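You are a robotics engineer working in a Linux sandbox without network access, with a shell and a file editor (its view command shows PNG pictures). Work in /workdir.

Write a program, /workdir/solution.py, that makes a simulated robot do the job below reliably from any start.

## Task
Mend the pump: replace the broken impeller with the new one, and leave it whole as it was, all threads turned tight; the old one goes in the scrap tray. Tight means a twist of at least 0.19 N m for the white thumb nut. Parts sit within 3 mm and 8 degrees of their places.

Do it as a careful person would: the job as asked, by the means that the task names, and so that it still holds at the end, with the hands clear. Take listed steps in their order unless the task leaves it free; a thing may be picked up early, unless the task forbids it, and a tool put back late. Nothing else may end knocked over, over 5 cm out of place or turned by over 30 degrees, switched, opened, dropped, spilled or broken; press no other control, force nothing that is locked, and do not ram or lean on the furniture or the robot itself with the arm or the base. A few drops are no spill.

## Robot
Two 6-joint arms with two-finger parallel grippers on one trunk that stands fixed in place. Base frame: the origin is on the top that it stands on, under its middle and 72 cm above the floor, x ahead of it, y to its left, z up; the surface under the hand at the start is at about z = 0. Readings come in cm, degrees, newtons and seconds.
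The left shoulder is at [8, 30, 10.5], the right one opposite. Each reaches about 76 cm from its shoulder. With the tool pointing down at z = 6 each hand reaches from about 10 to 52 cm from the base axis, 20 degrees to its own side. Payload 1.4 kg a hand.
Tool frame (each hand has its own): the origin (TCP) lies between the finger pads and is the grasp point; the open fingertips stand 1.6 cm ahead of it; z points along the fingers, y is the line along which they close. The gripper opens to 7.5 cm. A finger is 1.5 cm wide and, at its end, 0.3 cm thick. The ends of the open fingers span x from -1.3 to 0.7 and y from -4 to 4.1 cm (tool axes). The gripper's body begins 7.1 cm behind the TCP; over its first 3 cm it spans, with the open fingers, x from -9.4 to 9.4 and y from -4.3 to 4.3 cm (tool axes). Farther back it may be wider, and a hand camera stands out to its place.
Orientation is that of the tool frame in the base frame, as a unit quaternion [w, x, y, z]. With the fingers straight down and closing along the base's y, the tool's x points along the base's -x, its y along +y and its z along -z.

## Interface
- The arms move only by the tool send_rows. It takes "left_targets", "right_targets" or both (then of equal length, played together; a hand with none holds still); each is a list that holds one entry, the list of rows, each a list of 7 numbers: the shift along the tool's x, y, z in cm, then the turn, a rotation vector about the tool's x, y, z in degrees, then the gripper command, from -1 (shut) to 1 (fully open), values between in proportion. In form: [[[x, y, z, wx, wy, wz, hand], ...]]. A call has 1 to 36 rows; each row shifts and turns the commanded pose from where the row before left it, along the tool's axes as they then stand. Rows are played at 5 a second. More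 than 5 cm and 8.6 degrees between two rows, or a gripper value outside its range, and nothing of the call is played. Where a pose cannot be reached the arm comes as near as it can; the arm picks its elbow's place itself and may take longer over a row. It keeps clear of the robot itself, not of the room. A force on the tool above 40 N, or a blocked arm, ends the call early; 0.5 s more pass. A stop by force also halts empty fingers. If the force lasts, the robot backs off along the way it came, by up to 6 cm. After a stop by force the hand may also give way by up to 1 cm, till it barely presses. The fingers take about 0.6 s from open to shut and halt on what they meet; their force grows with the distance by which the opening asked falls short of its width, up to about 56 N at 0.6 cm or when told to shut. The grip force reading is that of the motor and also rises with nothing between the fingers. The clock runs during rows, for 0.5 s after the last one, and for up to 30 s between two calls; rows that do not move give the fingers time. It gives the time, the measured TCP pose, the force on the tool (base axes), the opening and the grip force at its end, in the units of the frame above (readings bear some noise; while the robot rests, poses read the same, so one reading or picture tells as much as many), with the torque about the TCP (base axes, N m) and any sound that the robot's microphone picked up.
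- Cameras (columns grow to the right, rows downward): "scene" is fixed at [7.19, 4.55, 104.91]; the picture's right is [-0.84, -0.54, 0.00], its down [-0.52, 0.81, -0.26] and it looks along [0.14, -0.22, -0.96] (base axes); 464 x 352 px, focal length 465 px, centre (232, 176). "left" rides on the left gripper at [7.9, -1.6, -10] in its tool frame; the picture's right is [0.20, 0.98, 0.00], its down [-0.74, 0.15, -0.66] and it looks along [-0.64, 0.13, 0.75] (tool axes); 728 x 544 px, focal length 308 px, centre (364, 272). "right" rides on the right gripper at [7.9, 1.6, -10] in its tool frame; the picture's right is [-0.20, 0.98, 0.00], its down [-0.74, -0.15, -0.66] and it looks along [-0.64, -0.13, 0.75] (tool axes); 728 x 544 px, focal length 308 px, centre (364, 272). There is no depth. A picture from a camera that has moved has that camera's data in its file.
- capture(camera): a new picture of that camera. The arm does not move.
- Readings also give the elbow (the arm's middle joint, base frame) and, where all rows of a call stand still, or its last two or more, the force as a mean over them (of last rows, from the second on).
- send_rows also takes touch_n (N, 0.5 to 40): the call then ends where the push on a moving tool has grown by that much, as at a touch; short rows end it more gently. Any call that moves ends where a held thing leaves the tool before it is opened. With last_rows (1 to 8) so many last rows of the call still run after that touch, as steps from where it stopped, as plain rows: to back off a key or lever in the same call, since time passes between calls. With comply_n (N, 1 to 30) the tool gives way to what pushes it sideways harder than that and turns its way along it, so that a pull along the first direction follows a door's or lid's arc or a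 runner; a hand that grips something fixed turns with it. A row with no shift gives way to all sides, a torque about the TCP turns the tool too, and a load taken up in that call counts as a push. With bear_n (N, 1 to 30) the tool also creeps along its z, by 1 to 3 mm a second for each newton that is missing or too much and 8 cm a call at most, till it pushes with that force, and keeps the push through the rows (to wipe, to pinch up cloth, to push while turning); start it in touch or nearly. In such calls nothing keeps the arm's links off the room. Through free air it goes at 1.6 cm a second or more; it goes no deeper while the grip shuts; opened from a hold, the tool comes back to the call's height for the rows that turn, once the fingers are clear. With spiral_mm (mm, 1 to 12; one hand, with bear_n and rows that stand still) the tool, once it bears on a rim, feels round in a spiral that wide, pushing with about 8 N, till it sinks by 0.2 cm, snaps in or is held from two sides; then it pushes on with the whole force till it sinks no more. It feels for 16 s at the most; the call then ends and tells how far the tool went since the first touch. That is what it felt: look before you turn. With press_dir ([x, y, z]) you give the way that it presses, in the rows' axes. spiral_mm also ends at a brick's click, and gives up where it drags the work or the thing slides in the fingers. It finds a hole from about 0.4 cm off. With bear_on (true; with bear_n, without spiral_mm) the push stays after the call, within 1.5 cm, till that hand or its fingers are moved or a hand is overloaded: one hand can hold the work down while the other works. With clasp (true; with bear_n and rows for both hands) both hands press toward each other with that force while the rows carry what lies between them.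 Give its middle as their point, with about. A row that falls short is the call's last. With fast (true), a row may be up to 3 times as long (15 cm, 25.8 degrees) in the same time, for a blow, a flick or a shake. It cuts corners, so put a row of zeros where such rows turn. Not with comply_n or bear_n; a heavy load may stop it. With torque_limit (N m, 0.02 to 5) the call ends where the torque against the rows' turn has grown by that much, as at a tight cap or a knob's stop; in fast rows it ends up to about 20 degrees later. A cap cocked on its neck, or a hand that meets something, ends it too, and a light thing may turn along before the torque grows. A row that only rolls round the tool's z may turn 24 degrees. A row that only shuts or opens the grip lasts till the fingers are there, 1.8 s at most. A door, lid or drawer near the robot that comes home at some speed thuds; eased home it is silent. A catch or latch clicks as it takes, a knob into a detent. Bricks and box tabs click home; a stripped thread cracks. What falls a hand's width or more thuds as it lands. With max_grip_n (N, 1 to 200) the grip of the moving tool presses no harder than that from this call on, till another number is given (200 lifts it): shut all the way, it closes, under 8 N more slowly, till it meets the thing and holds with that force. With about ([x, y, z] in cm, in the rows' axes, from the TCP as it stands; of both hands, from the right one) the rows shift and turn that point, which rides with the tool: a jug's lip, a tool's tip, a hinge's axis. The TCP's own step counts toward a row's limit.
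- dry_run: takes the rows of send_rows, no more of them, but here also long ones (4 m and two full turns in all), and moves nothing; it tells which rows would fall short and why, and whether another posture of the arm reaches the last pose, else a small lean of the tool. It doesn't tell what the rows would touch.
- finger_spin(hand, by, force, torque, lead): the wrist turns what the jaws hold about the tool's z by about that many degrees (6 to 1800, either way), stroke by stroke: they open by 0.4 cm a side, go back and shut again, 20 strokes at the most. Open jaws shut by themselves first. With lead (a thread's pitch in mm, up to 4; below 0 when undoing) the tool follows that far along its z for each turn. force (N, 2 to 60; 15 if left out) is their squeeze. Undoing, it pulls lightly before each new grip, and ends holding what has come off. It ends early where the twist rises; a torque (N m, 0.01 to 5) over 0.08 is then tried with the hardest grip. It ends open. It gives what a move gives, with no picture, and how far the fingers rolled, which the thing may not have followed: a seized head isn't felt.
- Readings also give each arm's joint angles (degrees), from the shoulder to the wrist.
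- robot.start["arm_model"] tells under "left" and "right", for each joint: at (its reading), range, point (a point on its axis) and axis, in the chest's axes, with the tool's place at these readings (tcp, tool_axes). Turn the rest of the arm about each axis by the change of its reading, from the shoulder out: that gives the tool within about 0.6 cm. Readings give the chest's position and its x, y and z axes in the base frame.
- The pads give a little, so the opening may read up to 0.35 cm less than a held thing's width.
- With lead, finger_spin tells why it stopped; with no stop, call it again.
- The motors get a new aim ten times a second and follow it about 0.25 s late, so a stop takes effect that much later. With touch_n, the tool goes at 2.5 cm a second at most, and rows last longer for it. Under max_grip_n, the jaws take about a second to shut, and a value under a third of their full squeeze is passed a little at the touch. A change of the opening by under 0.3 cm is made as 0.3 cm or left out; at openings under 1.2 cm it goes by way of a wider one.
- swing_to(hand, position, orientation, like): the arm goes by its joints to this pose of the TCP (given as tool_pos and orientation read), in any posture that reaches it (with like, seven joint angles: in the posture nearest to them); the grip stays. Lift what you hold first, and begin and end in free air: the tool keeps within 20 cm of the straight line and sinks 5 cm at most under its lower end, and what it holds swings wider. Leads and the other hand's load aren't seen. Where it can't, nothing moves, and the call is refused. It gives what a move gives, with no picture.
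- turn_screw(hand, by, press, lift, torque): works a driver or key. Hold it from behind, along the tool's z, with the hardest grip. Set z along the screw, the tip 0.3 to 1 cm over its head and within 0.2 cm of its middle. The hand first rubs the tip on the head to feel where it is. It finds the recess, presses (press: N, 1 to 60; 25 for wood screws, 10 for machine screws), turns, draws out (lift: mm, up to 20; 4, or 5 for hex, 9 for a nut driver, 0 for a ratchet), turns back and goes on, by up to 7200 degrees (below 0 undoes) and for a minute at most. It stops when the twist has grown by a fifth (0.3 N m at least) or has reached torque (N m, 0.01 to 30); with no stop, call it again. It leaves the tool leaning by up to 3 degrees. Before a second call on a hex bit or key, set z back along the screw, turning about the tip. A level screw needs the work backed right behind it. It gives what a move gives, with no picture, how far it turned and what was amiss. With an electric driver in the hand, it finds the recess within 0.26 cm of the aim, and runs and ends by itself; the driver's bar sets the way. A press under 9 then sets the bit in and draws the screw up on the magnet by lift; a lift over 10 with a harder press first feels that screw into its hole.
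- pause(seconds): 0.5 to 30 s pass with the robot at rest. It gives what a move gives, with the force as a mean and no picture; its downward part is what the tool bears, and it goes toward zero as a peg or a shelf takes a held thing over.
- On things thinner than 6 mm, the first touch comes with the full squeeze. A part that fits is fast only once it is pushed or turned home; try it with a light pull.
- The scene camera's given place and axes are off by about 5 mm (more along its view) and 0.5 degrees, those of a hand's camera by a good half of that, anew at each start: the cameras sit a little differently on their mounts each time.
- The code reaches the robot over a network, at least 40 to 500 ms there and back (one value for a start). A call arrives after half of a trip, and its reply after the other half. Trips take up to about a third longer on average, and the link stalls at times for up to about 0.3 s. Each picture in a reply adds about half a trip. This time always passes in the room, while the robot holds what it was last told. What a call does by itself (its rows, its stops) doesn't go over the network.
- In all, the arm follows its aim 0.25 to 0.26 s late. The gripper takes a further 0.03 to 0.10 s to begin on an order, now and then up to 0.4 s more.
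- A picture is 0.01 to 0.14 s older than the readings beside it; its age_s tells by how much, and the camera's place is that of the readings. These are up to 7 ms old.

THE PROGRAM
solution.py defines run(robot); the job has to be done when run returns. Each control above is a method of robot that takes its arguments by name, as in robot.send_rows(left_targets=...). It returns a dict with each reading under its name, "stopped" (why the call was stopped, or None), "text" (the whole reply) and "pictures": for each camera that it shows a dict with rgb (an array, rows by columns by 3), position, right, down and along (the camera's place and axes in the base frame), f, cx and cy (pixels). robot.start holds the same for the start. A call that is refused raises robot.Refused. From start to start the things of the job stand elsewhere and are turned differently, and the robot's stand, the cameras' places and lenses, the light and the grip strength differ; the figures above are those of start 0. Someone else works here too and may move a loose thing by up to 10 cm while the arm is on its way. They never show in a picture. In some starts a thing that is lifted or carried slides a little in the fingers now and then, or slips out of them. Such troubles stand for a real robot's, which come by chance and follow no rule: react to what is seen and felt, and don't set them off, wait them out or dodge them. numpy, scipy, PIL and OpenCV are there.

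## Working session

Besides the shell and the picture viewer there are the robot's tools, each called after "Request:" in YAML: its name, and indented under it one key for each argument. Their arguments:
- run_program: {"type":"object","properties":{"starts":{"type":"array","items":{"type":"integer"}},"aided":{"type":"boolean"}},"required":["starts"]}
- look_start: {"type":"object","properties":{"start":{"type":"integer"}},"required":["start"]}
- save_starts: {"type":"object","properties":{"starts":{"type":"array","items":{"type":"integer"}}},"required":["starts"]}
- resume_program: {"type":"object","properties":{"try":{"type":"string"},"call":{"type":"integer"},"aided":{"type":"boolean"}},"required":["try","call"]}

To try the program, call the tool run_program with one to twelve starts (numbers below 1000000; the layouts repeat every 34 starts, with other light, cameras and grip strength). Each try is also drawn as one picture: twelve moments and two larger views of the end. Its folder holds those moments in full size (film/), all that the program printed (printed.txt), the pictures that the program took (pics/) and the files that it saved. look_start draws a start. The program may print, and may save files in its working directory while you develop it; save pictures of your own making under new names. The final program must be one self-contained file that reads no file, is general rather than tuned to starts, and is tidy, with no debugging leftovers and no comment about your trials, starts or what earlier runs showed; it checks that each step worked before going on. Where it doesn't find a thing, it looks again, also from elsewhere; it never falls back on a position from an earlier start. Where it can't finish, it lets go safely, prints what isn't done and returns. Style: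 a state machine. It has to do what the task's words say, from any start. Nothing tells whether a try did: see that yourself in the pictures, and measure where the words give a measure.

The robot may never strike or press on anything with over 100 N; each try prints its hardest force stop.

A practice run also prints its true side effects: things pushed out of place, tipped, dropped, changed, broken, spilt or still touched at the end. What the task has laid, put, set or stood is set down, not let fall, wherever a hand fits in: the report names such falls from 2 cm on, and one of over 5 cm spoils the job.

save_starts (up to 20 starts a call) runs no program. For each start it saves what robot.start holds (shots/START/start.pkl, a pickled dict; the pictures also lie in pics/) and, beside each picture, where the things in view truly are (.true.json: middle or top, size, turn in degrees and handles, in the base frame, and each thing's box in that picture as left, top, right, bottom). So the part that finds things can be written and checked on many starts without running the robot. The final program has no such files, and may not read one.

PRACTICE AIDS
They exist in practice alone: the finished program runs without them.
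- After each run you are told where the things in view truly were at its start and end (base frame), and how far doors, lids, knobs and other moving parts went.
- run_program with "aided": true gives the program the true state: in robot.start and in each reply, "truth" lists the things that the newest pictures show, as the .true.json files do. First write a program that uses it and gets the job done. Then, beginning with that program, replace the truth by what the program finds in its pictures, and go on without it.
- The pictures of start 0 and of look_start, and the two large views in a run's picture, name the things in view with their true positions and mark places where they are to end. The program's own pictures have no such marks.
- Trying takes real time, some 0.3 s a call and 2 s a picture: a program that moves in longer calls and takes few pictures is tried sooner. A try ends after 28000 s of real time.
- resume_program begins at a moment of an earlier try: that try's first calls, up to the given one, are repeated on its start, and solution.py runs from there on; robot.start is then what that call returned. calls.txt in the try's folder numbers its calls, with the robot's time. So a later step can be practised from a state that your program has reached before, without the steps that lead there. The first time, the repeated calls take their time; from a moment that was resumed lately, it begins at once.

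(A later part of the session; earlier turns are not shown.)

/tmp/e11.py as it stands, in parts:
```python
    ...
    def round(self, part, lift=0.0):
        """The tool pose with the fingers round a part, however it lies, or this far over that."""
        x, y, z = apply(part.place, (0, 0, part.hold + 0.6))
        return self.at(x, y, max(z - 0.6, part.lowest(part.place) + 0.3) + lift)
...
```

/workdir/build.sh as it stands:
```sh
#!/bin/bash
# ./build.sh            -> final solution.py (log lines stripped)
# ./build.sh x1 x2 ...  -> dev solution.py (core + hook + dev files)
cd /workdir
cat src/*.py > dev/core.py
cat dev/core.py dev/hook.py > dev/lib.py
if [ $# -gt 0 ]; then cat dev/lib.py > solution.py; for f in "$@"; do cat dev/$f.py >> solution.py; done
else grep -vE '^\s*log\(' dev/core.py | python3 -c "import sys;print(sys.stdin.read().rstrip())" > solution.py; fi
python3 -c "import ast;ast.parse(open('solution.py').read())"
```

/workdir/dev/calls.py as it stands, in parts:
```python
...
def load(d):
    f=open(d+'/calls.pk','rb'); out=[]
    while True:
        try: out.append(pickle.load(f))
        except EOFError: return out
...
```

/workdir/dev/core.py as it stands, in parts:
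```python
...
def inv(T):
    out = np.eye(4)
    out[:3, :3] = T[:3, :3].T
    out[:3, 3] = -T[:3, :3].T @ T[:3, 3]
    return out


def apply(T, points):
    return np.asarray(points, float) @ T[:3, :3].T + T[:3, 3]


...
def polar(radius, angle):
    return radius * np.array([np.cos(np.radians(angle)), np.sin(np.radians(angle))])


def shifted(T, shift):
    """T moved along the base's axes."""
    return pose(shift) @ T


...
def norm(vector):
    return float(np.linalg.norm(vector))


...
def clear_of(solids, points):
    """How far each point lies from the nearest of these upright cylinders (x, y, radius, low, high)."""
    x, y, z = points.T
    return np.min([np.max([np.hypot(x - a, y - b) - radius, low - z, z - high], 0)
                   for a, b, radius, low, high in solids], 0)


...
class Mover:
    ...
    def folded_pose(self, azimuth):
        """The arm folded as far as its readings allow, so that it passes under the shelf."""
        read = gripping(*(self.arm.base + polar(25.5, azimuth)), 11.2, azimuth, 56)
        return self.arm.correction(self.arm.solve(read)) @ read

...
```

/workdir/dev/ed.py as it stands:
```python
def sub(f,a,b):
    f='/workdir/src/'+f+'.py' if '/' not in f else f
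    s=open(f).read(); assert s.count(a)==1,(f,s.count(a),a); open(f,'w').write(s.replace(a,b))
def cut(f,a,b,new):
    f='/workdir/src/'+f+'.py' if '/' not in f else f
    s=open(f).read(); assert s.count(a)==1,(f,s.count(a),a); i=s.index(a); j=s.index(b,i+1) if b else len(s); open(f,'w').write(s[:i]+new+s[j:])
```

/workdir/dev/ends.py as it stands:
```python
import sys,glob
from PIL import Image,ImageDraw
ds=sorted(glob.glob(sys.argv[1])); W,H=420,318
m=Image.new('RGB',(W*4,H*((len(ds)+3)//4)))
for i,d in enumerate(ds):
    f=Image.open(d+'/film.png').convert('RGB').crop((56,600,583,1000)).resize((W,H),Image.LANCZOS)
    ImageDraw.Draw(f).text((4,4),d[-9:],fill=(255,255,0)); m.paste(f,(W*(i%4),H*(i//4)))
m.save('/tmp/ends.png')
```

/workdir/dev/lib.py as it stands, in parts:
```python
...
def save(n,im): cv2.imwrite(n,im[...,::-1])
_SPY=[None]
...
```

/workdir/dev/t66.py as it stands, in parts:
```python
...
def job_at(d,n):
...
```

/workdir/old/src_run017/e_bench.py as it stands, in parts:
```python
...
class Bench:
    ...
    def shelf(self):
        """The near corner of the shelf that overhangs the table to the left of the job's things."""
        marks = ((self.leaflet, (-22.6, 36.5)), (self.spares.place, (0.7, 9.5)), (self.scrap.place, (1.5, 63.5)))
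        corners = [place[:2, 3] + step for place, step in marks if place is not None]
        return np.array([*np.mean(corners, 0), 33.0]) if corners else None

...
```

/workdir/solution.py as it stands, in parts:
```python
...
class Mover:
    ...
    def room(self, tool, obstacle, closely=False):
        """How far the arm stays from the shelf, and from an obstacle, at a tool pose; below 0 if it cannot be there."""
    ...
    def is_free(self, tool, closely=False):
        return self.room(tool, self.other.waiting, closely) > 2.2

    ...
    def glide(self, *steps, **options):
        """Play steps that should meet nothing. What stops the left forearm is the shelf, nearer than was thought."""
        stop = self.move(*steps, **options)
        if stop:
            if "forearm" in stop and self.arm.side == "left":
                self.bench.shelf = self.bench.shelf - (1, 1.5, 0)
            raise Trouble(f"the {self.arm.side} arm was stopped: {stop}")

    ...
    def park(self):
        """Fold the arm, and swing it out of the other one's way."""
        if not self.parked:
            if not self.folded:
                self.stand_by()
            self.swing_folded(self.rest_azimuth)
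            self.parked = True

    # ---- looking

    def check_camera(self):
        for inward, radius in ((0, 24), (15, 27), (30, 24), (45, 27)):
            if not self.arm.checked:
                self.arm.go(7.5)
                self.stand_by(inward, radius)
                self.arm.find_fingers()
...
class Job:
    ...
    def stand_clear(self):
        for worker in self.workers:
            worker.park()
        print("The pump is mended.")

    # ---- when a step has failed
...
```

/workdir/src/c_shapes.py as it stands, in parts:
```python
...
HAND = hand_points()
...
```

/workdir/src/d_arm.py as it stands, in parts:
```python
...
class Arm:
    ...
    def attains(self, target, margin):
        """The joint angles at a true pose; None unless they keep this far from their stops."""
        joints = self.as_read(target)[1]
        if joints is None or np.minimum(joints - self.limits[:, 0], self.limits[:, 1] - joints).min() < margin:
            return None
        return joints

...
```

View /tmp/m.png

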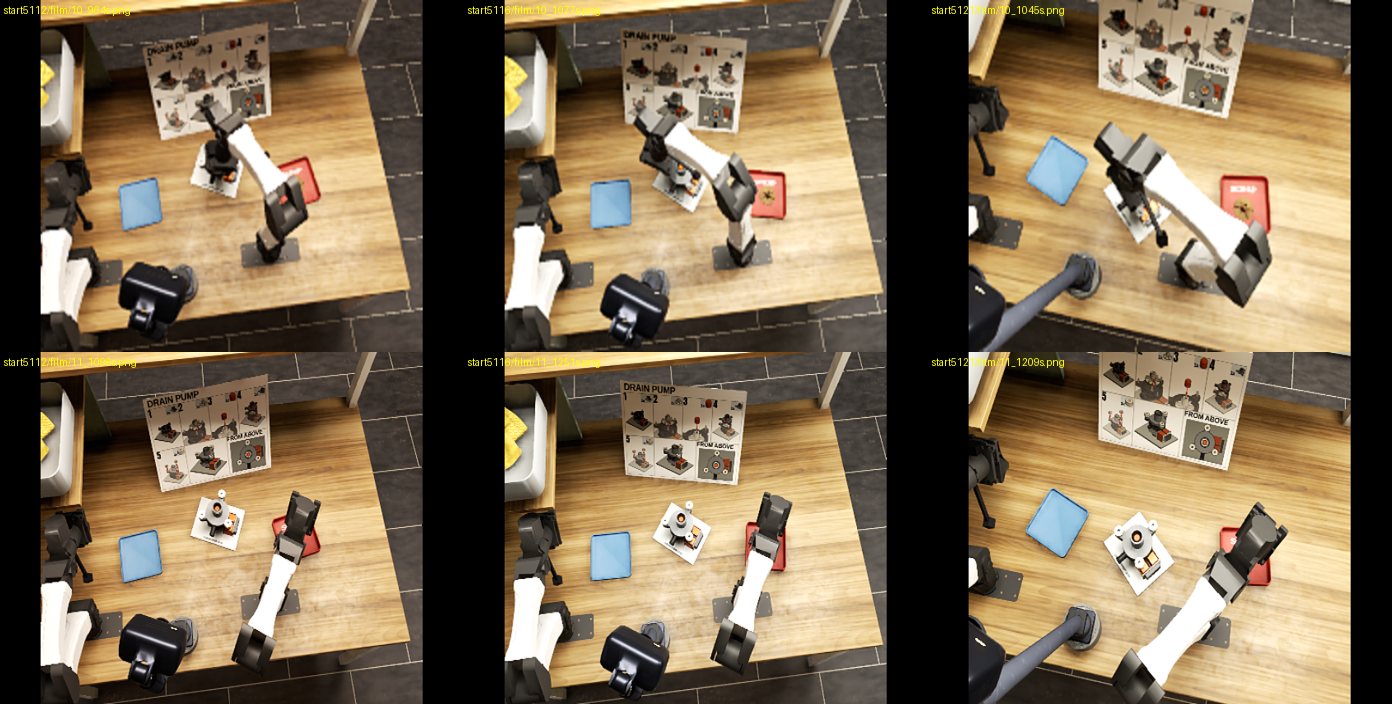

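```bash
cd /workdir && sed -n 20,40p src/c_shapes.py; sed -n 110,200p src/d_arm.py; cat > dev/t103.py <<'E'
from t66 import *
import types
lib._SPY[0]=types.SimpleNamespace(truth=None)
for d in sorted(glob.glob('runs/040_start*')):
    job=job_at(d,9999); b=job.bench; w=job.workers[0]; a=w.arm
    T=w.folded_pose(w.rest_azimuth); P=apply(T,HAND)
    gap=clear_of(b.old.bulk,apply(inv(b.old.place),P)).min()
    up=[(dz,dr,None if a.attains(shifted(T,(*polar(dr,-30),dz)),4) is None else a.attains(shifted(T,(*polar(dr,-30),dz)),4).round()) for dz,dr in((0,0),(6,2),(12,4),(16,5))]
    print(d[-4:],'tcp',T[:3,3].round(1),'low',P[:,2].min().round(1),'gap',gap.round(1),'tcp-old',norm(T[:3,3]-apply(b.old.place,(0,0,1.5))).__round__(1))
print(up,a.limits.T)
E
python3 dev/t103.py
```

```text
    return shape


def finger_points(gap):
    """Points on the fingers at this opening, in the tool's axes."""
    layers = ((1.6, 0.35), (0.5, 0.6), (-0.7, 0.9), (-2, 1.3), (-3.5, 1.9), (-5.5, 2.4))
    return np.array([(x, side * (gap / 2 + y), z) for z, thick in layers
                     for x in np.linspace(max(0.95 * z - 2.1, -6), 0.6, 4) for y in (0, thick) for side in (-1, 1)])


def hand_points():
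    """Points on the outside of the hand, its camera and its wrist, in the tool's axes."""
    body = [(x, y, -7.1) for x in np.linspace(-9.4, 3, 7) for y in np.linspace(-4.5, 4.5, 5)]
    camera = [(x, y, z) for x, z in ((6, -8), (9.5, -8.4), (11, -10.5), (8, -13)) for y in (-3.7, -1.2, 1.2, 3.7)]
    wrist = [(-9, y, -14) for y in (-4, 0, 4)]
    return np.array(body + camera + wrist, float)


HAND = hand_points()


                goal = inv(self.correction(joints)) @ target
                joints = self.solve(goal, joints)
        return goal, joints

    def attains(self, target, margin):
        """The joint angles at a true pose; None unless they keep this far from their stops."""
        joints = self.as_read(target)[1]
        if joints is None or np.minimum(joints - self.limits[:, 0], self.limits[:, 1] - joints).min() < margin:
            return None
        return joints

    def body(self, joints):
        """Spheres (x, y, z, radius) that take in the arm and its hand, all but the fingers."""
        tool, _, pivots = self.chain(joints)
        pieces = ((np.linspace(pivots[1], pivots[2], 5), 4.0),
                  (np.linspace(pivots[2], pivots[3], 9), np.linspace(6, 4.5, 9)),
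                  (pivots[4:], 6.0), (apply(tool, HAND), 1.5))
        return np.vstack([np.insert(points, 3, radius, axis=1) for points, radius in pieces])

    def learn(self, view, outline, place, floor, anchored=False):
        """Fit the joints' errors to all sightings of things that stand level on a floor of known height.

        Anchored sightings are all of one thing in one place. Corrects the view, and gives the place anew.
        """
        middle = pose(outline.middle)
        noise = np.array([0.12, 0.12, 0.06 + 0.2 / outline.size, 2.2 / outline.size, 2.2 / outline.size, 0.5])
        weights = np.array([anchored, anchored, 1, 1, 1, anchored]) / noise
        self.sightings.append((view.joints, inv(view.correction) @ place @ middle, floor + middle[2, 3], weights))
        rows = [np.diag(1 / np.array([1.5] * 6 + [0.2, 1.0, 1.5, 1.5, 0.7, 0.3] + [3.0, 3.0, 6.0]))]
        values = [np.zeros(15)]
        for joints, seen, height, weights in self.sightings:
            first = self.sightings[0][1] if weights[0] else seen
            level = upright(*first[:2, 3], height, yaw_of(first))
            slope = np.hstack([self.sensitivity(joints, seen[:3, 3]), -np.eye(6)[:, [0, 1, 5]]])
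            rows.append(slope * weights[:, None])
            values.append(np.concatenate([(level - seen)[:3, 3], turn_of(level @ inv(seen))]) * weights)
        self.errors = np.linalg.lstsq(np.vstack(rows), np.concatenate(values), rcond=None)[0][:12]
        change = self.correction(view.joints) @ inv(view.correction)
        view.camera, view.tool, view.correction = change @ view.camera, change @ view.tool, change @ view.correction
        return change @ place

    # ---- pictures

    def look(self):
        picture = self.robot.capture(camera=self.side)["pictures"][self.side]
        view = View(picture, self.tool @ self.mount, self.tool, self.gap)
        view.joints, view.correction = self.joints, self.correction(self.joints)
        return view

    def prospect(self, tool):
        """What a picture would take in from this tool pose."""
        return View(self.robot.start["pictures"][self.side], tool @ self.mount, tool, 7.5)

    def find_fingers(self):
        """Measure how the camera sits on the hand, from the open fingers' outline."""
        picture = self.robot.capture(camera=self.side)["pictures"][self.side]
        given = self.given_mount
        view = View(picture, given)
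        steps = [(*(given[:3, 2] * d), 0, 0, 0) for d in np.arange(-0.9, 1, 0.3)]
        shape = finger_outline(self.mirror)
        fit = view.find(shape, np.eye(4), (0.5, 0.5, 0.5, 0.01, 0.01, 0.01), 19, steps)
        log("fingers", (round(fit.score, 2), fit.place[:3, 3]))
        if fit.score > 0.7:
            self.mount, self.checked = shifted(given, -fit.place[:3, 3]), True

    # ---- motion

    def rows(self, steps, shift, turn):
        """Rows from the present command on. A step is a pose, an opening (float) or a wait (int)."""
        rows, here, hand = [], self.command, self.hand
        for step in steps:
            if isinstance(step, int):
                rows += [[0.0] * 6 + [hand]] * step
            elif isinstance(step, float):
                hand = round(float(np.clip(step / 3.75 - 1, -1, 1)), 2)
                rows.append([0.0] * 6 + [hand])
            else:
                start, whole = here, offset(here, self.as_read(step)[0])
                count = int(np.ceil(max(norm(whole[:3]) / shift, norm(whole[3:]) / turn, 1e-6)))
                for k in range(1, count + 1):
                    row = np.round(offset(here, start @ pose(whole[:3] * k / count, whole[3:] * k / count)), 2)
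                    rows.append([*map(float, row), hand])
                    here = here @ pose(row[:3], row[3:])
        return rows

    def go(self, *steps, shift=3.0, turn=8.0, **options):
        """Play the steps, with straight lines between poses; gives why it stopped, or None."""
        rows = self.rows(steps, shift, turn)
        if turn > 8.5:
            options["fast"] = True
        for first in range(0, len(rows), 36):
3060 tcp [ 26.8 -42.1  12.4] low 8.8 gap 5.7 tcp-old 12.1
3062 tcp [ 27.1 -42.   12.2] low 9.1 gap 9.6 tcp-old 23.0
3068 tcp [ 27.2 -42.3  12.6] low 9.3 gap 20.4 tcp-old 34.3
3072 tcp [ 26.7 -42.6  13.6] low 9.5 gap 8.5 tcp-old 12.1
3076 tcp [ 27.3 -41.8  11.4] low 8.4 gap 7.2 tcp-old 10.6
3077 tcp [ 27.2 -42.3  12.6] low 9.3 gap 21.2 tcp-old 34.6
3079 tcp [ 26.9 -42.1  12.6] low 9.0 gap 6.5 tcp-old 11.8
3085 tcp [ 27.  -42.1  12.1] low 8.9 gap 6.3 tcp-old 11.5
3086 tcp [ 27.2 -42.3  12.6] low 9.3 gap 12.3 tcp-old 29.0
3090 tcp [ 27.3 -42.3  12.6] low 9.3 gap 20.7 tcp-old 34.6
3091 tcp [ 27.5 -41.8  11.4] low 8.8 gap 5.6 tcp-old 17.2
3093 tcp [ 26.7 -42.7  13.7] low 9.5 gap 6.5 tcp-old 13.1
[(0, 0, array([-30., -49., 149.,  25.,  90.,  -0.])), (6, 2, array([-30., -42., 133.,  33.,  90.,  -0.])), (12, 4, array([-30., -33., 116.,  41.,  90.,  -0.])), (16, 5, array([-30., -27., 103.,  48.,  90.,  -0.]))] [[-148.  -88.    2.  -88.    2. -118.]
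 [ 173.  118.  175.   88.  178.  118.]]
```

```bash
cd /workdir && cat > /tmp/e.py <<'E'
import sys; sys.path.insert(0,'dev')
from ed import *
sub('f1_mover','''            self.parked = True

''','''            self.parked = True

    def rise(self):
        """Lift the parked hand well over the things on the table, unless it is the one beside the shelf."""
        tool = shifted(self.folded_pose(self.rest_azimuth), (*polar(4, self.rest_azimuth), 12))
        if self.arm.side == "right" and self.is_free(tool):
            self.glide(tool, 3)

''')
sub('g_job','''            worker.park()
        print("The pump is mended.")''','''            worker.park()
            worker.rise()
        print("The pump is mended.")''')
E
python3 /tmp/e.py && ./build.sh xa && timeout 500 python3 dev/mock.py 2 8 12 26 2>&1 | tail -12 | cut -c1-200; cat > dev/t104.py <<'E'
from t66 import *
import types
lib._SPY[0]=types.SimpleNamespace(truth=None)
for d in sorted(glob.glob('runs/040_start*')):
    job=job_at(d,9999); w=job.workers[0]
    T=shifted(w.folded_pose(w.rest_azimuth),(*polar(4,w.rest_azimuth),12))
    print(d[-4:],T[:3,3].round(1),round(w.room(T,w.other.waiting),1),end='; ')
E
python3 dev/t104.py; ./build.sh && awk 'length>120' solution.py; python3 dev/unused.py; rm -rf old/src_run044; cp -r src old/src_run044; md5sum solution.py
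```

```text
2 sim 1191s calls 498 cpu 27s apart 1.3 shelf 3.3 The wrist reads 0.42 N m on thumb nut 1. | The wrist reads 0.42 N m on thumb nut 2. | The wrist reads 0.42 N m on thumb nut 3. | The pump is mended. |
8 sim 1090s calls 446 cpu 27s apart 2.5 shelf 2.7 The wrist reads 0.42 N m on thumb nut 1. | The wrist reads 0.42 N m on thumb nut 2. | The wrist reads 0.42 N m on thumb nut 3. | The pump is mended. |
12 sim 1139s calls 469 cpu 24s apart 2.2 shelf 2.2 The wrist reads 0.42 N m on thumb nut 1. | The wrist reads 0.42 N m on thumb nut 2. | The wrist reads 0.42 N m on thumb nut 3. | The pump is mended. 
26 sim 1103s calls 450 cpu 27s apart 0.5 shelf 3.6 The wrist reads 0.42 N m on thumb nut 1. | The wrist reads 0.42 N m on thumb nut 2. | The wrist reads 0.42 N m on thumb nut 3. | The pump is mended. 
3060 [ 30.3 -44.1  24.4] 41.4; 3062 [ 30.5 -44.   24.2] 33.3; 3068 [ 30.7 -44.3  24.6] 33.3; 3072 [ 30.1 -44.6  25.6] 42.3; 3076 [ 30.7 -43.8  23.4] 42.3; 3077 [ 30.7 -44.3  24.6] 33.3; 3079 [ 30.4 -44.1  24.6] 41.1; 3085 [ 30.5 -44.1  24.1] 42.3; 3086 [ 30.7 -44.3  24.6] 33.3; 3090 [ 30.7 -44.3  24.6] 32.2; 3091 [ 31.  -43.8  23.4] 35.3; 3093 [ 30.2 -44.7  25.7] 42.3; attrs never read set()
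3cfeb1c11c3be6167419cae6832065f4  solution.py
```

Request:
run_program:
  starts: [5123,5124,5125,5126,5127,5128,5129,5130,5131,5132,5133,5146]

```text
start 5123: the program ran to its end; ended at 1176 s after 488 calls; force stops 0; side effects: none; picture: runs/044_start5123/film.png
truly, at the start (base frame, cm): drain pump body middle [22.1, -9.5, 5.2], turned -42.0 degrees; new impeller middle [26.1, 19.2, 1.9], turned -92.0 degrees; grey pump cover middle [22.8, -8.7, 10.0], turned -42.0 degrees; orange shaft cap middle [22.1, -9.5, 10.3], turned -42.0 degrees; white thumb nut middle [25.7, -5.5, 9.2], turned -42.0 degrees; white thumb nut middle [16.8, -8.3, 9.2], turned -42.0 degrees; white thumb nut middle [23.8, -14.6, 9.2], turned -42.0 degrees; blue spares tray middle [26.1, 19.2, 0.6], turned -92.0 degrees; scrap tray middle [25.8, -33.6, 1.3], turned -82.0 degrees; pump leaflet middle [56.0, -7.1, 13.3], turned -83.0 degrees
truly, at the end (base frame, cm): drain pump body middle [21.7, -9.9, 5.2], turned -40.0 degrees; grey pump cover middle [22.5, -9.0, 10.0], turned -41.0 degrees; orange shaft cap middle [21.7, -9.9, 10.3], turned -40.0 degrees; white thumb nut middle [25.2, -5.8, 9.2], turned -77.0 degrees; white thumb nut middle [16.4, -8.9, 9.2], turned -86.0 degrees; white thumb nut middle [23.5, -15.0, 9.2], turned -59.0 degrees; broken impeller middle [25.6, -32.5, 1.9], turned -60.0 degrees; scrap tray top [25.8, -33.6, 0.4], turned -82.0 degrees; blue spares tray middle [26.1, 19.2, 0.6], turned -92.0 degrees; scrap tray middle [25.8, -33.6, 1.3], turned -82.0 degrees
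The wrist reads 0.46 N m on thumb nut 1.
The wrist reads 0.41 N m on thumb nut 2.
The wrist reads 0.43 N m on thumb nut 3.
The pump is mended.

start 5124: the program ran to its end; ended at 1428 s after 537 calls; force stops 0; side effects: none; picture: runs/044_start5124/film.png
truly, at the start (base frame, cm): drain pump body middle [30.6, -9.2, 5.2], turned -99.0 degrees; new impeller middle [25.8, 24.1, 1.9], turned -88.0 degrees; grey pump cover middle [31.7, -9.3, 10.0], turned -99.0 degrees; orange shaft cap middle [30.6, -9.2, 10.3], turned -99.0 degrees; white thumb nut middle [35.9, -10.0, 9.2], turned -99.0 degrees; white thumb nut middle [28.7, -4.1, 9.2], turned -99.0 degrees; white thumb nut middle [27.2, -13.3, 9.2], turned -99.0 degrees; scrap tray top [24.9, -29.6, 0.4], turned -82.0 degrees; blue spares tray middle [25.8, 24.1, 0.6], turned -88.0 degrees; scrap tray middle [24.9, -29.6, 1.3], turned -82.0 degrees; pump leaflet middle [58.7, -5.4, 13.3], turned -89.0 degrees
truly, at the end (base frame, cm): drain pump body middle [30.4, -9.0, 5.2], turned -98.0 degrees; grey pump cover middle [31.6, -9.1, 10.0], turned -98.0 degrees; orange shaft cap middle [30.4, -9.0, 10.3], turned -98.0 degrees; white thumb nut middle [35.8, -9.8, 9.2], turned -150.0 degrees; white thumb nut middle [28.4, -4.0, 9.2], turned -141.0 degrees; white thumb nut middle [27.1, -13.3, 9.2], turned -126.0 degrees; broken impeller middle [24.8, -29.5, 1.9], turned -97.0 degrees; scrap tray top [24.9, -29.6, 0.4], turned -82.0 degrees; blue spares tray middle [25.8, 24.1, 0.6], turned -88.0 degrees; scrap tray middle [24.9, -29.6, 1.3], turned -82.0 degrees
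The wrist reads 0.44 N m on thumb nut 1.
The wrist reads 0.47 N m on thumb nut 2.
The wrist reads 0.42 N m on thumb nut 3.
The pump is mended.

start 5125: the program ran to its end; ended at 1178 s after 446 calls; force stops 0; side effects: none; picture: runs/044_start5125/film.png
truly, at the start (base frame, cm): drain pump body middle [27.3, -12.8, 5.2], turned -90.0 degrees; new impeller middle [24.1, 13.9, 1.9], turned -106.0 degrees; grey pump cover middle [28.4, -12.8, 10.0], turned -90.0 degrees; orange shaft cap middle [27.3, -12.8, 10.3], turned -90.0 degrees; white thumb nut middle [32.7, -12.8, 9.2], turned -90.0 degrees; white thumb nut middle [24.6, -8.1, 9.2], turned -90.0 degrees; white thumb nut middle [24.7, -17.5, 9.2], turned -90.0 degrees; scrap tray top [22.3, -40.5, 0.4], turned -60.0 degrees; blue spares tray middle [24.1, 13.9, 0.6], turned -106.0 degrees; scrap tray middle [22.3, -40.5, 1.3], turned -60.0 degrees; pump leaflet middle [59.7, -13.1, 13.3], turned -94.0 degrees
truly, at the end (base frame, cm): drain pump body middle [27.2, -12.8, 5.2], turned -89.0 degrees; grey pump cover middle [28.3, -12.8, 10.0], turned -90.0 degrees; orange shaft cap middle [27.2, -12.8, 10.3], turned -91.0 degrees; white thumb nut middle [32.6, -12.7, 9.2], turned -119.0 degrees; white thumb nut middle [24.5, -8.1, 9.2], turned -118.0 degrees; white thumb nut middle [24.5, -17.5, 9.2], turned -122.0 degrees; broken impeller middle [22.4, -39.2, 1.9], turned -94.0 degrees; scrap tray top [22.3, -40.5, 0.4], turned -60.0 degrees; blue spares tray middle [24.1, 13.9, 0.6], turned -106.0 degrees; scrap tray middle [22.3, -40.5, 1.3], turned -60.0 degrees
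The wrist reads 0.45 N m on thumb nut 1.
The wrist reads 0.46 N m on thumb nut 2.
The wrist reads 0.43 N m on thumb nut 3.
The pump is mended.

start 5126: the program ran to its end; ended at 1131 s after 488 calls; force stops 0; side effects: none; picture: runs/044_start5126/film.png
truly, at the start (base frame, cm): drain pump body middle [15.5, 14.2, 5.2], turned -154.0 degrees; new impeller middle [20.1, 37.7, 1.9], turned -89.0 degrees; grey pump cover middle [16.0, 13.3, 10.0], turned -154.0 degrees; orange shaft cap middle [15.5, 14.2, 10.3], turned -154.0 degrees; white thumb nut middle [17.9, 9.4, 9.2], turned -154.0 degrees; white thumb nut middle [18.5, 18.7, 9.2], turned -154.0 degrees; white thumb nut middle [10.2, 14.6, 9.2], turned -154.0 degrees; scrap tray top [18.9, -16.9, 0.4], turned -89.0 degrees; pump leaflet middle [52.7, 10.4, 13.3], turned -89.0 degrees; blue spares tray middle [20.1, 37.7, 0.6], turned -89.0 degrees; scrap tray middle [18.9, -16.9, 1.3], turned -89.0 degrees
truly, at the end (base frame, cm): drain pump body middle [15.6, 14.4, 5.2], turned -154.0 degrees; grey pump cover middle [16.0, 13.4, 10.0], turned -154.0 degrees; orange shaft cap middle [15.6, 14.4, 10.3], turned -156.0 degrees; white thumb nut middle [18.0, 9.6, 9.2], turned 176.0 degrees; white thumb nut middle [18.6, 18.9, 9.2], turned -49.0 degrees; white thumb nut middle [10.2, 14.7, 9.2], turned -178.0 degrees; broken impeller middle [19.2, -16.6, 1.9], turned -169.0 degrees; scrap tray top [18.9, -16.9, 0.4], turned -89.0 degrees; blue spares tray middle [20.1, 37.7, 0.6], turned -89.0 degrees; scrap tray middle [18.9, -16.9, 1.3], turned -89.0 degrees; pump leaflet middle [52.7, 10.4, 13.3], turned -89.0 degrees
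The wrist reads 0.41 N m on thumb nut 1.
The wrist reads 0.47 N m on thumb nut 2.
The wrist reads 0.42 N m on thumb nut 3.
The pump is mended.

start 5127: the program ran to its end; ended at 1337 s after 507 calls; force stops 0; side effects: none; picture: runs/044_start5127/film.png
truly, at the start (base frame, cm): drain pump body middle [26.1, -7.8, 5.2], turned -44.0 degrees; new impeller middle [26.2, 24.4, 1.9], turned -97.0 degrees; grey pump cover middle [26.9, -7.0, 10.0], turned -44.0 degrees; orange shaft cap middle [26.1, -7.8, 10.3], turned -44.0 degrees; white thumb nut middle [29.8, -3.9, 9.2], turned -44.0 degrees; white thumb nut middle [20.9, -6.5, 9.2], turned -44.0 degrees; white thumb nut middle [27.6, -12.9, 9.2], turned -44.0 degrees; scrap tray top [22.9, -31.5, 0.4], turned -97.0 degrees; blue spares tray middle [26.2, 24.4, 0.6], turned -97.0 degrees; scrap tray middle [22.9, -31.5, 1.3], turned -97.0 degrees; pump leaflet middle [59.2, -4.9, 13.3], turned -90.0 degrees
truly, at the end (base frame, cm): drain pump body middle [26.0, -7.8, 5.2], turned -44.0 degrees; grey pump cover middle [26.8, -7.1, 10.0], turned -44.0 degrees; orange shaft cap middle [26.0, -7.8, 10.3], turned -44.0 degrees; white thumb nut middle [29.7, -3.9, 9.2], turned -72.0 degrees; white thumb nut middle [20.8, -6.5, 9.2], turned -69.0 degrees; white thumb nut middle [27.6, -13.0, 9.2], turned -87.0 degrees; broken impeller middle [23.3, -31.0, 1.9], turned -35.0 degrees; scrap tray top [22.9, -31.5, 0.4], turned -97.0 degrees; blue spares tray middle [26.2, 24.4, 0.6], turned -97.0 degrees; scrap tray middle [22.9, -31.5, 1.3], turned -97.0 degrees
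The wrist reads 0.44 N m on thumb nut 1.
The wrist reads 0.44 N m on thumb nut 2.
The wrist reads 0.45 N m on thumb nut 3.
The pump is mended.

start 5128: the program ran to its end; ended at 1250 s after 500 calls; force stops 0; side effects: none; picture: runs/044_start5128/film.png
truly, at the start (base frame, cm): drain pump body middle [25.0, -5.0, 5.2], turned -42.0 degrees; new impeller middle [25.5, 24.4, 1.9], turned -86.0 degrees; grey pump cover middle [25.7, -4.2, 10.0], turned -42.0 degrees; orange shaft cap middle [25.0, -5.0, 10.3], turned -42.0 degrees; white thumb nut middle [28.6, -1.0, 9.2], turned -42.0 degrees; white thumb nut middle [19.7, -3.9, 9.2], turned -42.0 degrees; white thumb nut middle [26.6, -10.2, 9.2], turned -42.0 degrees; scrap tray top [24.5, -29.4, 0.4], turned -77.0 degrees; blue spares tray middle [25.5, 24.4, 0.6], turned -86.0 degrees; scrap tray middle [24.5, -29.4, 1.3], turned -77.0 degrees; pump leaflet middle [59.6, -4.2, 13.3], turned -92.0 degrees
truly, at the end (base frame, cm): drain pump body middle [24.4, -5.5, 5.2], turned -40.0 degrees; grey pump cover middle [25.2, -4.7, 10.0], turned -40.0 degrees; orange shaft cap middle [24.4, -5.5, 10.3], turned -51.0 degrees; white thumb nut middle [27.9, -1.4, 9.2], turned -70.0 degrees; white thumb nut middle [19.1, -4.5, 9.2], turned -84.0 degrees; white thumb nut middle [26.3, -10.6, 9.2], turned -97.0 degrees; broken impeller middle [24.6, -29.0, 1.9], turned -31.0 degrees; scrap tray top [24.5, -29.4, 0.4], turned -77.0 degrees; blue spares tray middle [25.5, 24.4, 0.6], turned -86.0 degrees; scrap tray middle [24.5, -29.4, 1.3], turned -77.0 degrees
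The wrist reads 0.42 N m on thumb nut 1.
The wrist reads 0.45 N m on thumb nut 2.
The wrist reads 0.42 N m on thumb nut 3.
The pump is mended.

start 5129: the program ran to its end; ended at 1360 s after 507 calls; force stops 0; side effects: none; picture: runs/044_start5129/film.png
truly, at the start (base frame, cm): drain pump body middle [21.5, -5.2, 5.2], turned -83.0 degrees; new impeller middle [23.4, 23.0, 1.9], turned -118.0 degrees; grey pump cover middle [22.6, -5.1, 10.0], turned -83.0 degrees; orange shaft cap middle [21.5, -5.2, 10.3], turned -83.0 degrees; white thumb nut middle [26.8, -4.6, 9.2], turned -83.0 degrees; white thumb nut middle [18.3, -0.9, 9.2], turned -83.0 degrees; white thumb nut middle [19.3, -10.2, 9.2], turned -83.0 degrees; scrap tray top [25.9, -29.1, 0.4], turned -59.0 degrees; blue spares tray middle [23.4, 23.0, 0.6], turned -118.0 degrees; scrap tray middle [25.9, -29.1, 1.3], turned -59.0 degrees; pump leaflet middle [57.3, -5.1, 13.3], turned -90.0 degrees
truly, at the end (base frame, cm): drain pump body middle [21.4, -5.2, 5.2], turned -84.0 degrees; grey pump cover middle [22.5, -5.1, 10.0], turned -84.0 degrees; orange shaft cap middle [21.4, -5.2, 10.3], turned -85.0 degrees; white thumb nut middle [26.7, -4.6, 9.2], turned -99.0 degrees; white thumb nut middle [18.2, -0.8, 9.2], turned -115.0 degrees; white thumb nut middle [19.2, -10.1, 9.2], turned -100.0 degrees; broken impeller middle [25.7, -28.3, 1.9], turned -99.0 degrees; scrap tray top [25.9, -29.1, 0.4], turned -59.0 degrees; blue spares tray middle [23.4, 23.0, 0.6], turned -118.0 degrees; scrap tray middle [25.9, -29.1, 1.3], turned -59.0 degrees
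The wrist reads 0.44 N m on thumb nut 1.
The wrist reads 0.41 N m on thumb nut 2.
The wrist reads 0.42 N m on thumb nut 3.
The pump is mended.

start 5130: the program ran to its end; ended at 1108 s after 466 calls; force stops 0; side effects: none; picture: runs/044_start5130/film.png
truly, at the start (base frame, cm): drain pump body middle [30.4, 18.2, 5.2], turned -27.0 degrees; new impeller middle [23.7, 43.4, 1.9], turned -85.0 degrees; grey pump cover middle [30.9, 19.2, 10.0], turned -27.0 degrees; orange shaft cap middle [30.4, 18.2, 10.3], turned -27.0 degrees; white thumb nut middle [32.9, 23.0, 9.2], turned -27.0 degrees; white thumb nut middle [25.0, 18.0, 9.2], turned -27.0 degrees; white thumb nut middle [33.3, 13.7, 9.2], turned -27.0 degrees; scrap tray top [24.4, -9.6, 0.4], turned -88.0 degrees; pump leaflet middle [57.4, 14.1, 13.3], turned -92.0 degrees; blue spares tray middle [23.7, 43.4, 0.6], turned -85.0 degrees; scrap tray middle [24.4, -9.6, 1.3], turned -88.0 degrees
truly, at the end (base frame, cm): drain pump body middle [29.7, 18.6, 5.2], turned -27.0 degrees; grey pump cover middle [30.2, 19.6, 10.0], turned -28.0 degrees; orange shaft cap middle [29.7, 18.6, 10.3], turned -25.0 degrees; white thumb nut middle [32.2, 23.4, 9.2], turned -68.0 degrees; white thumb nut middle [24.3, 18.4, 9.2], turned -54.0 degrees; white thumb nut middle [32.6, 14.1, 9.2], turned -65.0 degrees; broken impeller middle [24.6, -9.4, 1.9], turned -67.0 degrees; scrap tray top [24.4, -9.6, 0.4], turned -88.0 degrees; blue spares tray middle [23.7, 43.4, 0.6], turned -85.0 degrees; pump leaflet middle [57.4, 14.1, 13.3], turned -92.0 degrees; scrap tray middle [24.4, -9.6, 1.3], turned -88.0 degrees
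The wrist reads 0.43 N m on thumb nut 1.
The wrist reads 0.44 N m on thumb nut 2.
The wrist reads 0.47 N m on thumb nut 3.
The pump is mended.

start 5131: the program ran to its end; ended at 1165 s after 466 calls; force stops 0; side effects: none; picture: runs/044_start5131/film.png
truly, at the start (base frame, cm): drain pump body middle [25.9, -4.2, 5.2], turned -88.0 degrees; new impeller middle [25.2, 23.3, 1.9], turned -77.0 degrees; grey pump cover middle [27.0, -4.1, 10.0], turned -88.0 degrees; orange shaft cap middle [25.9, -4.2, 10.3], turned -88.0 degrees; white thumb nut middle [31.3, -4.0, 9.2], turned -88.0 degrees; white thumb nut middle [23.1, 0.4, 9.2], turned -88.0 degrees; white thumb nut middle [23.4, -8.9, 9.2], turned -88.0 degrees; scrap tray top [24.1, -28.2, 0.4], turned -73.0 degrees; blue spares tray middle [25.2, 23.3, 0.6], turned -77.0 degrees; scrap tray middle [24.1, -28.2, 1.3], turned -73.0 degrees; pump leaflet middle [58.4, -5.2, 13.3], turned -85.0 degrees
truly, at the end (base frame, cm): drain pump body middle [25.7, -4.2, 5.2], turned -88.0 degrees; new impeller middle [25.7, -4.3, 8.0], turned -88.0 degrees; grey pump cover middle [26.8, -4.3, 10.0], turned -88.0 degrees; orange shaft cap middle [25.7, -4.2, 10.3], turned -86.0 degrees; white thumb nut middle [31.1, -4.1, 9.2], turned -139.0 degrees; white thumb nut middle [22.9, 0.4, 9.2], turned -126.0 degrees; white thumb nut middle [23.2, -9.0, 9.2], turned -107.0 degrees; broken impeller middle [24.3, -27.8, 1.9], turned -74.0 degrees; scrap tray top [24.1, -28.2, 0.4], turned -73.0 degrees; blue spares tray middle [25.2, 23.3, 0.6], turned -77.0 degrees; scrap tray middle [24.1, -28.2, 1.3], turned -73.0 degrees
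The wrist reads 0.51 N m on thumb nut 1.
The wrist reads 0.46 N m on thumb nut 2.
The wrist reads 0.46 N m on thumb nut 3.
The pump is mended.

start 5132: the program ran to its end; ended at 1321 s after 469 calls; force stops 0; side effects: none; picture: runs/044_start5132/film.png
truly, at the start (base frame, cm): drain pump body middle [18.7, -9.8, 5.2], turned -146.0 degrees; new impeller middle [25.3, 14.6, 1.9], turned -102.0 degrees; grey pump cover middle [19.3, -10.7, 10.0], turned -146.0 degrees; orange shaft cap middle [18.7, -9.8, 10.3], turned -146.0 degrees; white thumb nut middle [21.7, -14.2, 9.2], turned -146.0 degrees; white thumb nut middle [21.0, -4.9, 9.2], turned -146.0 degrees; white thumb nut middle [13.3, -10.2, 9.2], turned -146.0 degrees; scrap tray top [23.9, -41.1, 0.4], turned -86.0 degrees; blue spares tray middle [25.3, 14.6, 0.6], turned -102.0 degrees; scrap tray middle [23.9, -41.1, 1.3], turned -86.0 degrees; pump leaflet middle [58.6, -13.4, 13.3], turned -87.0 degrees
truly, at the end (base frame, cm): drain pump body middle [18.6, -10.3, 5.2], turned -145.0 degrees; new impeller middle [18.6, -10.3, 8.0], turned 155.0 degrees; grey pump cover middle [19.1, -11.2, 10.0], turned -145.0 degrees; orange shaft cap middle [18.6, -10.3, 10.3], turned -142.0 degrees; white thumb nut middle [21.7, -14.7, 9.2], turned 179.0 degrees; white thumb nut middle [20.9, -5.4, 9.2], turned -171.0 degrees; white thumb nut middle [13.2, -10.8, 9.2], turned -20.0 degrees; broken impeller middle [23.4, -40.5, 1.9], turned 165.0 degrees; blue spares tray middle [25.3, 14.6, 0.6], turned -102.0 degrees; scrap tray middle [23.9, -41.1, 1.3], turned -86.0 degrees; pump leaflet middle [58.6, -13.4, 13.3], turned -87.0 degrees
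The wrist reads 0.42 N m on thumb nut 1.
The wrist reads 0.41 N m on thumb nut 2.
The wrist reads 0.44 N m on thumb nut 3.
The pump is mended.

start 5133: the program ran to its end; ended at 1166 s after 489 calls; force stops 0; side effects: none; picture: runs/044_start5133/film.png
truly, at the start (base frame, cm): drain pump body middle [35.8, -16.1, 5.2], turned -84.0 degrees; new impeller middle [23.3, 13.3, 1.9], turned -94.0 degrees; grey pump cover middle [36.9, -16.0, 10.0], turned -84.0 degrees; orange shaft cap middle [35.8, -16.1, 10.3], turned -84.0 degrees; white thumb nut middle [41.1, -15.6, 9.2], turned -84.0 degrees; white thumb nut middle [32.6, -11.7, 9.2], turned -84.0 degrees; white thumb nut middle [33.5, -21.0, 9.2], turned -84.0 degrees; blue spares tray middle [23.3, 13.3, 0.6], turned -94.0 degrees; pump leaflet middle [56.5, -13.6, 13.3], turned -95.0 degrees; scrap tray middle [23.1, -39.4, 1.3], turned -125.0 degrees
truly, at the end (base frame, cm): drain pump body middle [35.0, -16.1, 5.2], turned -81.0 degrees; grey pump cover middle [36.1, -16.0, 10.0], turned -81.0 degrees; orange shaft cap middle [35.0, -16.1, 10.3], turned -76.0 degrees; white thumb nut middle [40.3, -15.3, 9.2], turned -71.0 degrees; white thumb nut middle [31.6, -11.9, 9.2], turned -27.0 degrees; white thumb nut middle [33.1, -21.2, 9.2], turned -34.0 degrees; broken impeller middle [23.0, -38.8, 1.9], turned -95.0 degrees; scrap tray top [23.1, -39.4, 0.4], turned -125.0 degrees; blue spares tray middle [23.3, 13.3, 0.6], turned -94.0 degrees; scrap tray middle [23.1, -39.4, 1.3], turned -125.0 degrees; pump leaflet middle [56.5, -13.6, 13.3], turned -95.0 degrees
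The wrist reads 0.50 N m on thumb nut 1.
The wrist reads 0.44 N m on thumb nut 2.
The wrist reads 0.41 N m on thumb nut 3.
The pump is mended.

start 5146: the program ran to its end; ended at 1280 s after 487 calls; force stops 0; side effects: none; picture: runs/044_start5146/film.png
truly, at the start (base frame, cm): drain pump body middle [32.4, -14.6, 5.2], turned -112.0 degrees; new impeller middle [24.9, 13.6, 1.9], turned -84.0 degrees; grey pump cover middle [33.4, -15.0, 10.0], turned -112.0 degrees; white thumb nut middle [37.4, -16.7, 9.2], turned -112.0 degrees; white thumb nut middle [31.6, -9.3, 9.2], turned -112.0 degrees; white thumb nut middle [28.1, -17.9, 9.2], turned -112.0 degrees; scrap tray top [25.0, -41.9, 0.4], turned -79.0 degrees; blue spares tray middle [24.9, 13.6, 0.6], turned -84.0 degrees; pump leaflet middle [56.5, -14.6, 13.3], turned -84.0 degrees; scrap tray middle [25.0, -41.9, 1.3], turned -79.0 degrees
truly, at the end (base frame, cm): drain pump body middle [32.3, -14.6, 5.2], turned -112.0 degrees; new impeller middle [32.3, -14.6, 8.0], turned -112.0 degrees; grey pump cover middle [33.4, -14.9, 10.0], turned -112.0 degrees; white thumb nut middle [37.3, -16.6, 9.2], turned -57.0 degrees; white thumb nut middle [31.5, -9.2, 9.2], turned -141.0 degrees; white thumb nut middle [28.0, -17.9, 9.2], turned -143.0 degrees; broken impeller middle [24.7, -40.2, 1.9], turned -131.0 degrees; scrap tray top [25.0, -41.9, 0.4], turned -79.0 degrees; blue spares tray middle [24.9, 13.6, 0.6], turned -84.0 degrees; scrap tray middle [25.0, -41.9, 1.3], turned -79.0 degrees; pump leaflet middle [56.5, -14.6, 13.3], turned -84.0 degrees
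fit_cap: the cap is not where it was
The wrist reads 0.42 N m on thumb nut 1.
The wrist reads 0.41 N m on thumb nut 2.
The wrist reads 0.45 N m on thumb nut 3.
The pump is mended.
```

```bash
cd /workdir && ls runs/044_start5123/pics | head -4; cat > dev/inner.py <<'E'
import glob,json,numpy as np
from PIL import Image,ImageDraw
P={5123:(21.7,-9.9),5124:(30.4,-9),5125:(27.2,-12.8),5126:(15.6,14.4),5127:(26,-7.8),5128:(24.4,-5.5),5129:(21.4,-5.2),5130:(29.7,18.6),5131:(25.7,-4.2),5132:(18.6,-10.3),5133:(35,-16.1),5146:(32.3,-14.6)}
m=Image.new('RGB',(300*6,300*2))
for i,(s,p) in enumerate(P.items()):
    fs=[f for f in sorted(glob.glob(f'runs/044_start{s}/pics/*.png')) if 'scene' not in f]
    groups=[];prev=False
    for f in fs:
        c=json.load(open(f[:-4]+'.json')); pos,al=np.array(c['position']),np.array(c['along'])
        near=pos[2]>15.5 and np.linalg.norm((pos+al*(pos[2]-9)/-al[2])[:2]-p)<11
        if near and not prev: groups.append([])
        if near: groups[-1].append((f,c))
        prev=near
    f,c=groups[-5][-1]
    q=np.array([*p,9])-c['position']; u=364+308*(q@c['right'])/(q@c['along']); v=272+308*(q@c['down'])/(q@c['along'])
    im=Image.open(f).convert('RGB').crop((int(u)-140,int(v)-160,int(u)+140,int(v)+120)).rotate(180).resize((300,300))
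    ImageDraw.Draw(im).text((4,4),f'{s} {f[-14:]}',fill=(255,255,0)); m.paste(im,(300*(i%6),300*(i//6)))
m.save('/tmp/m.png')
E
python3 dev/inner.py; python3 dev/ends.py 'runs/044_start*'
```

```text
000_left.json
000_left.png
000_right.json
000_right.png
```

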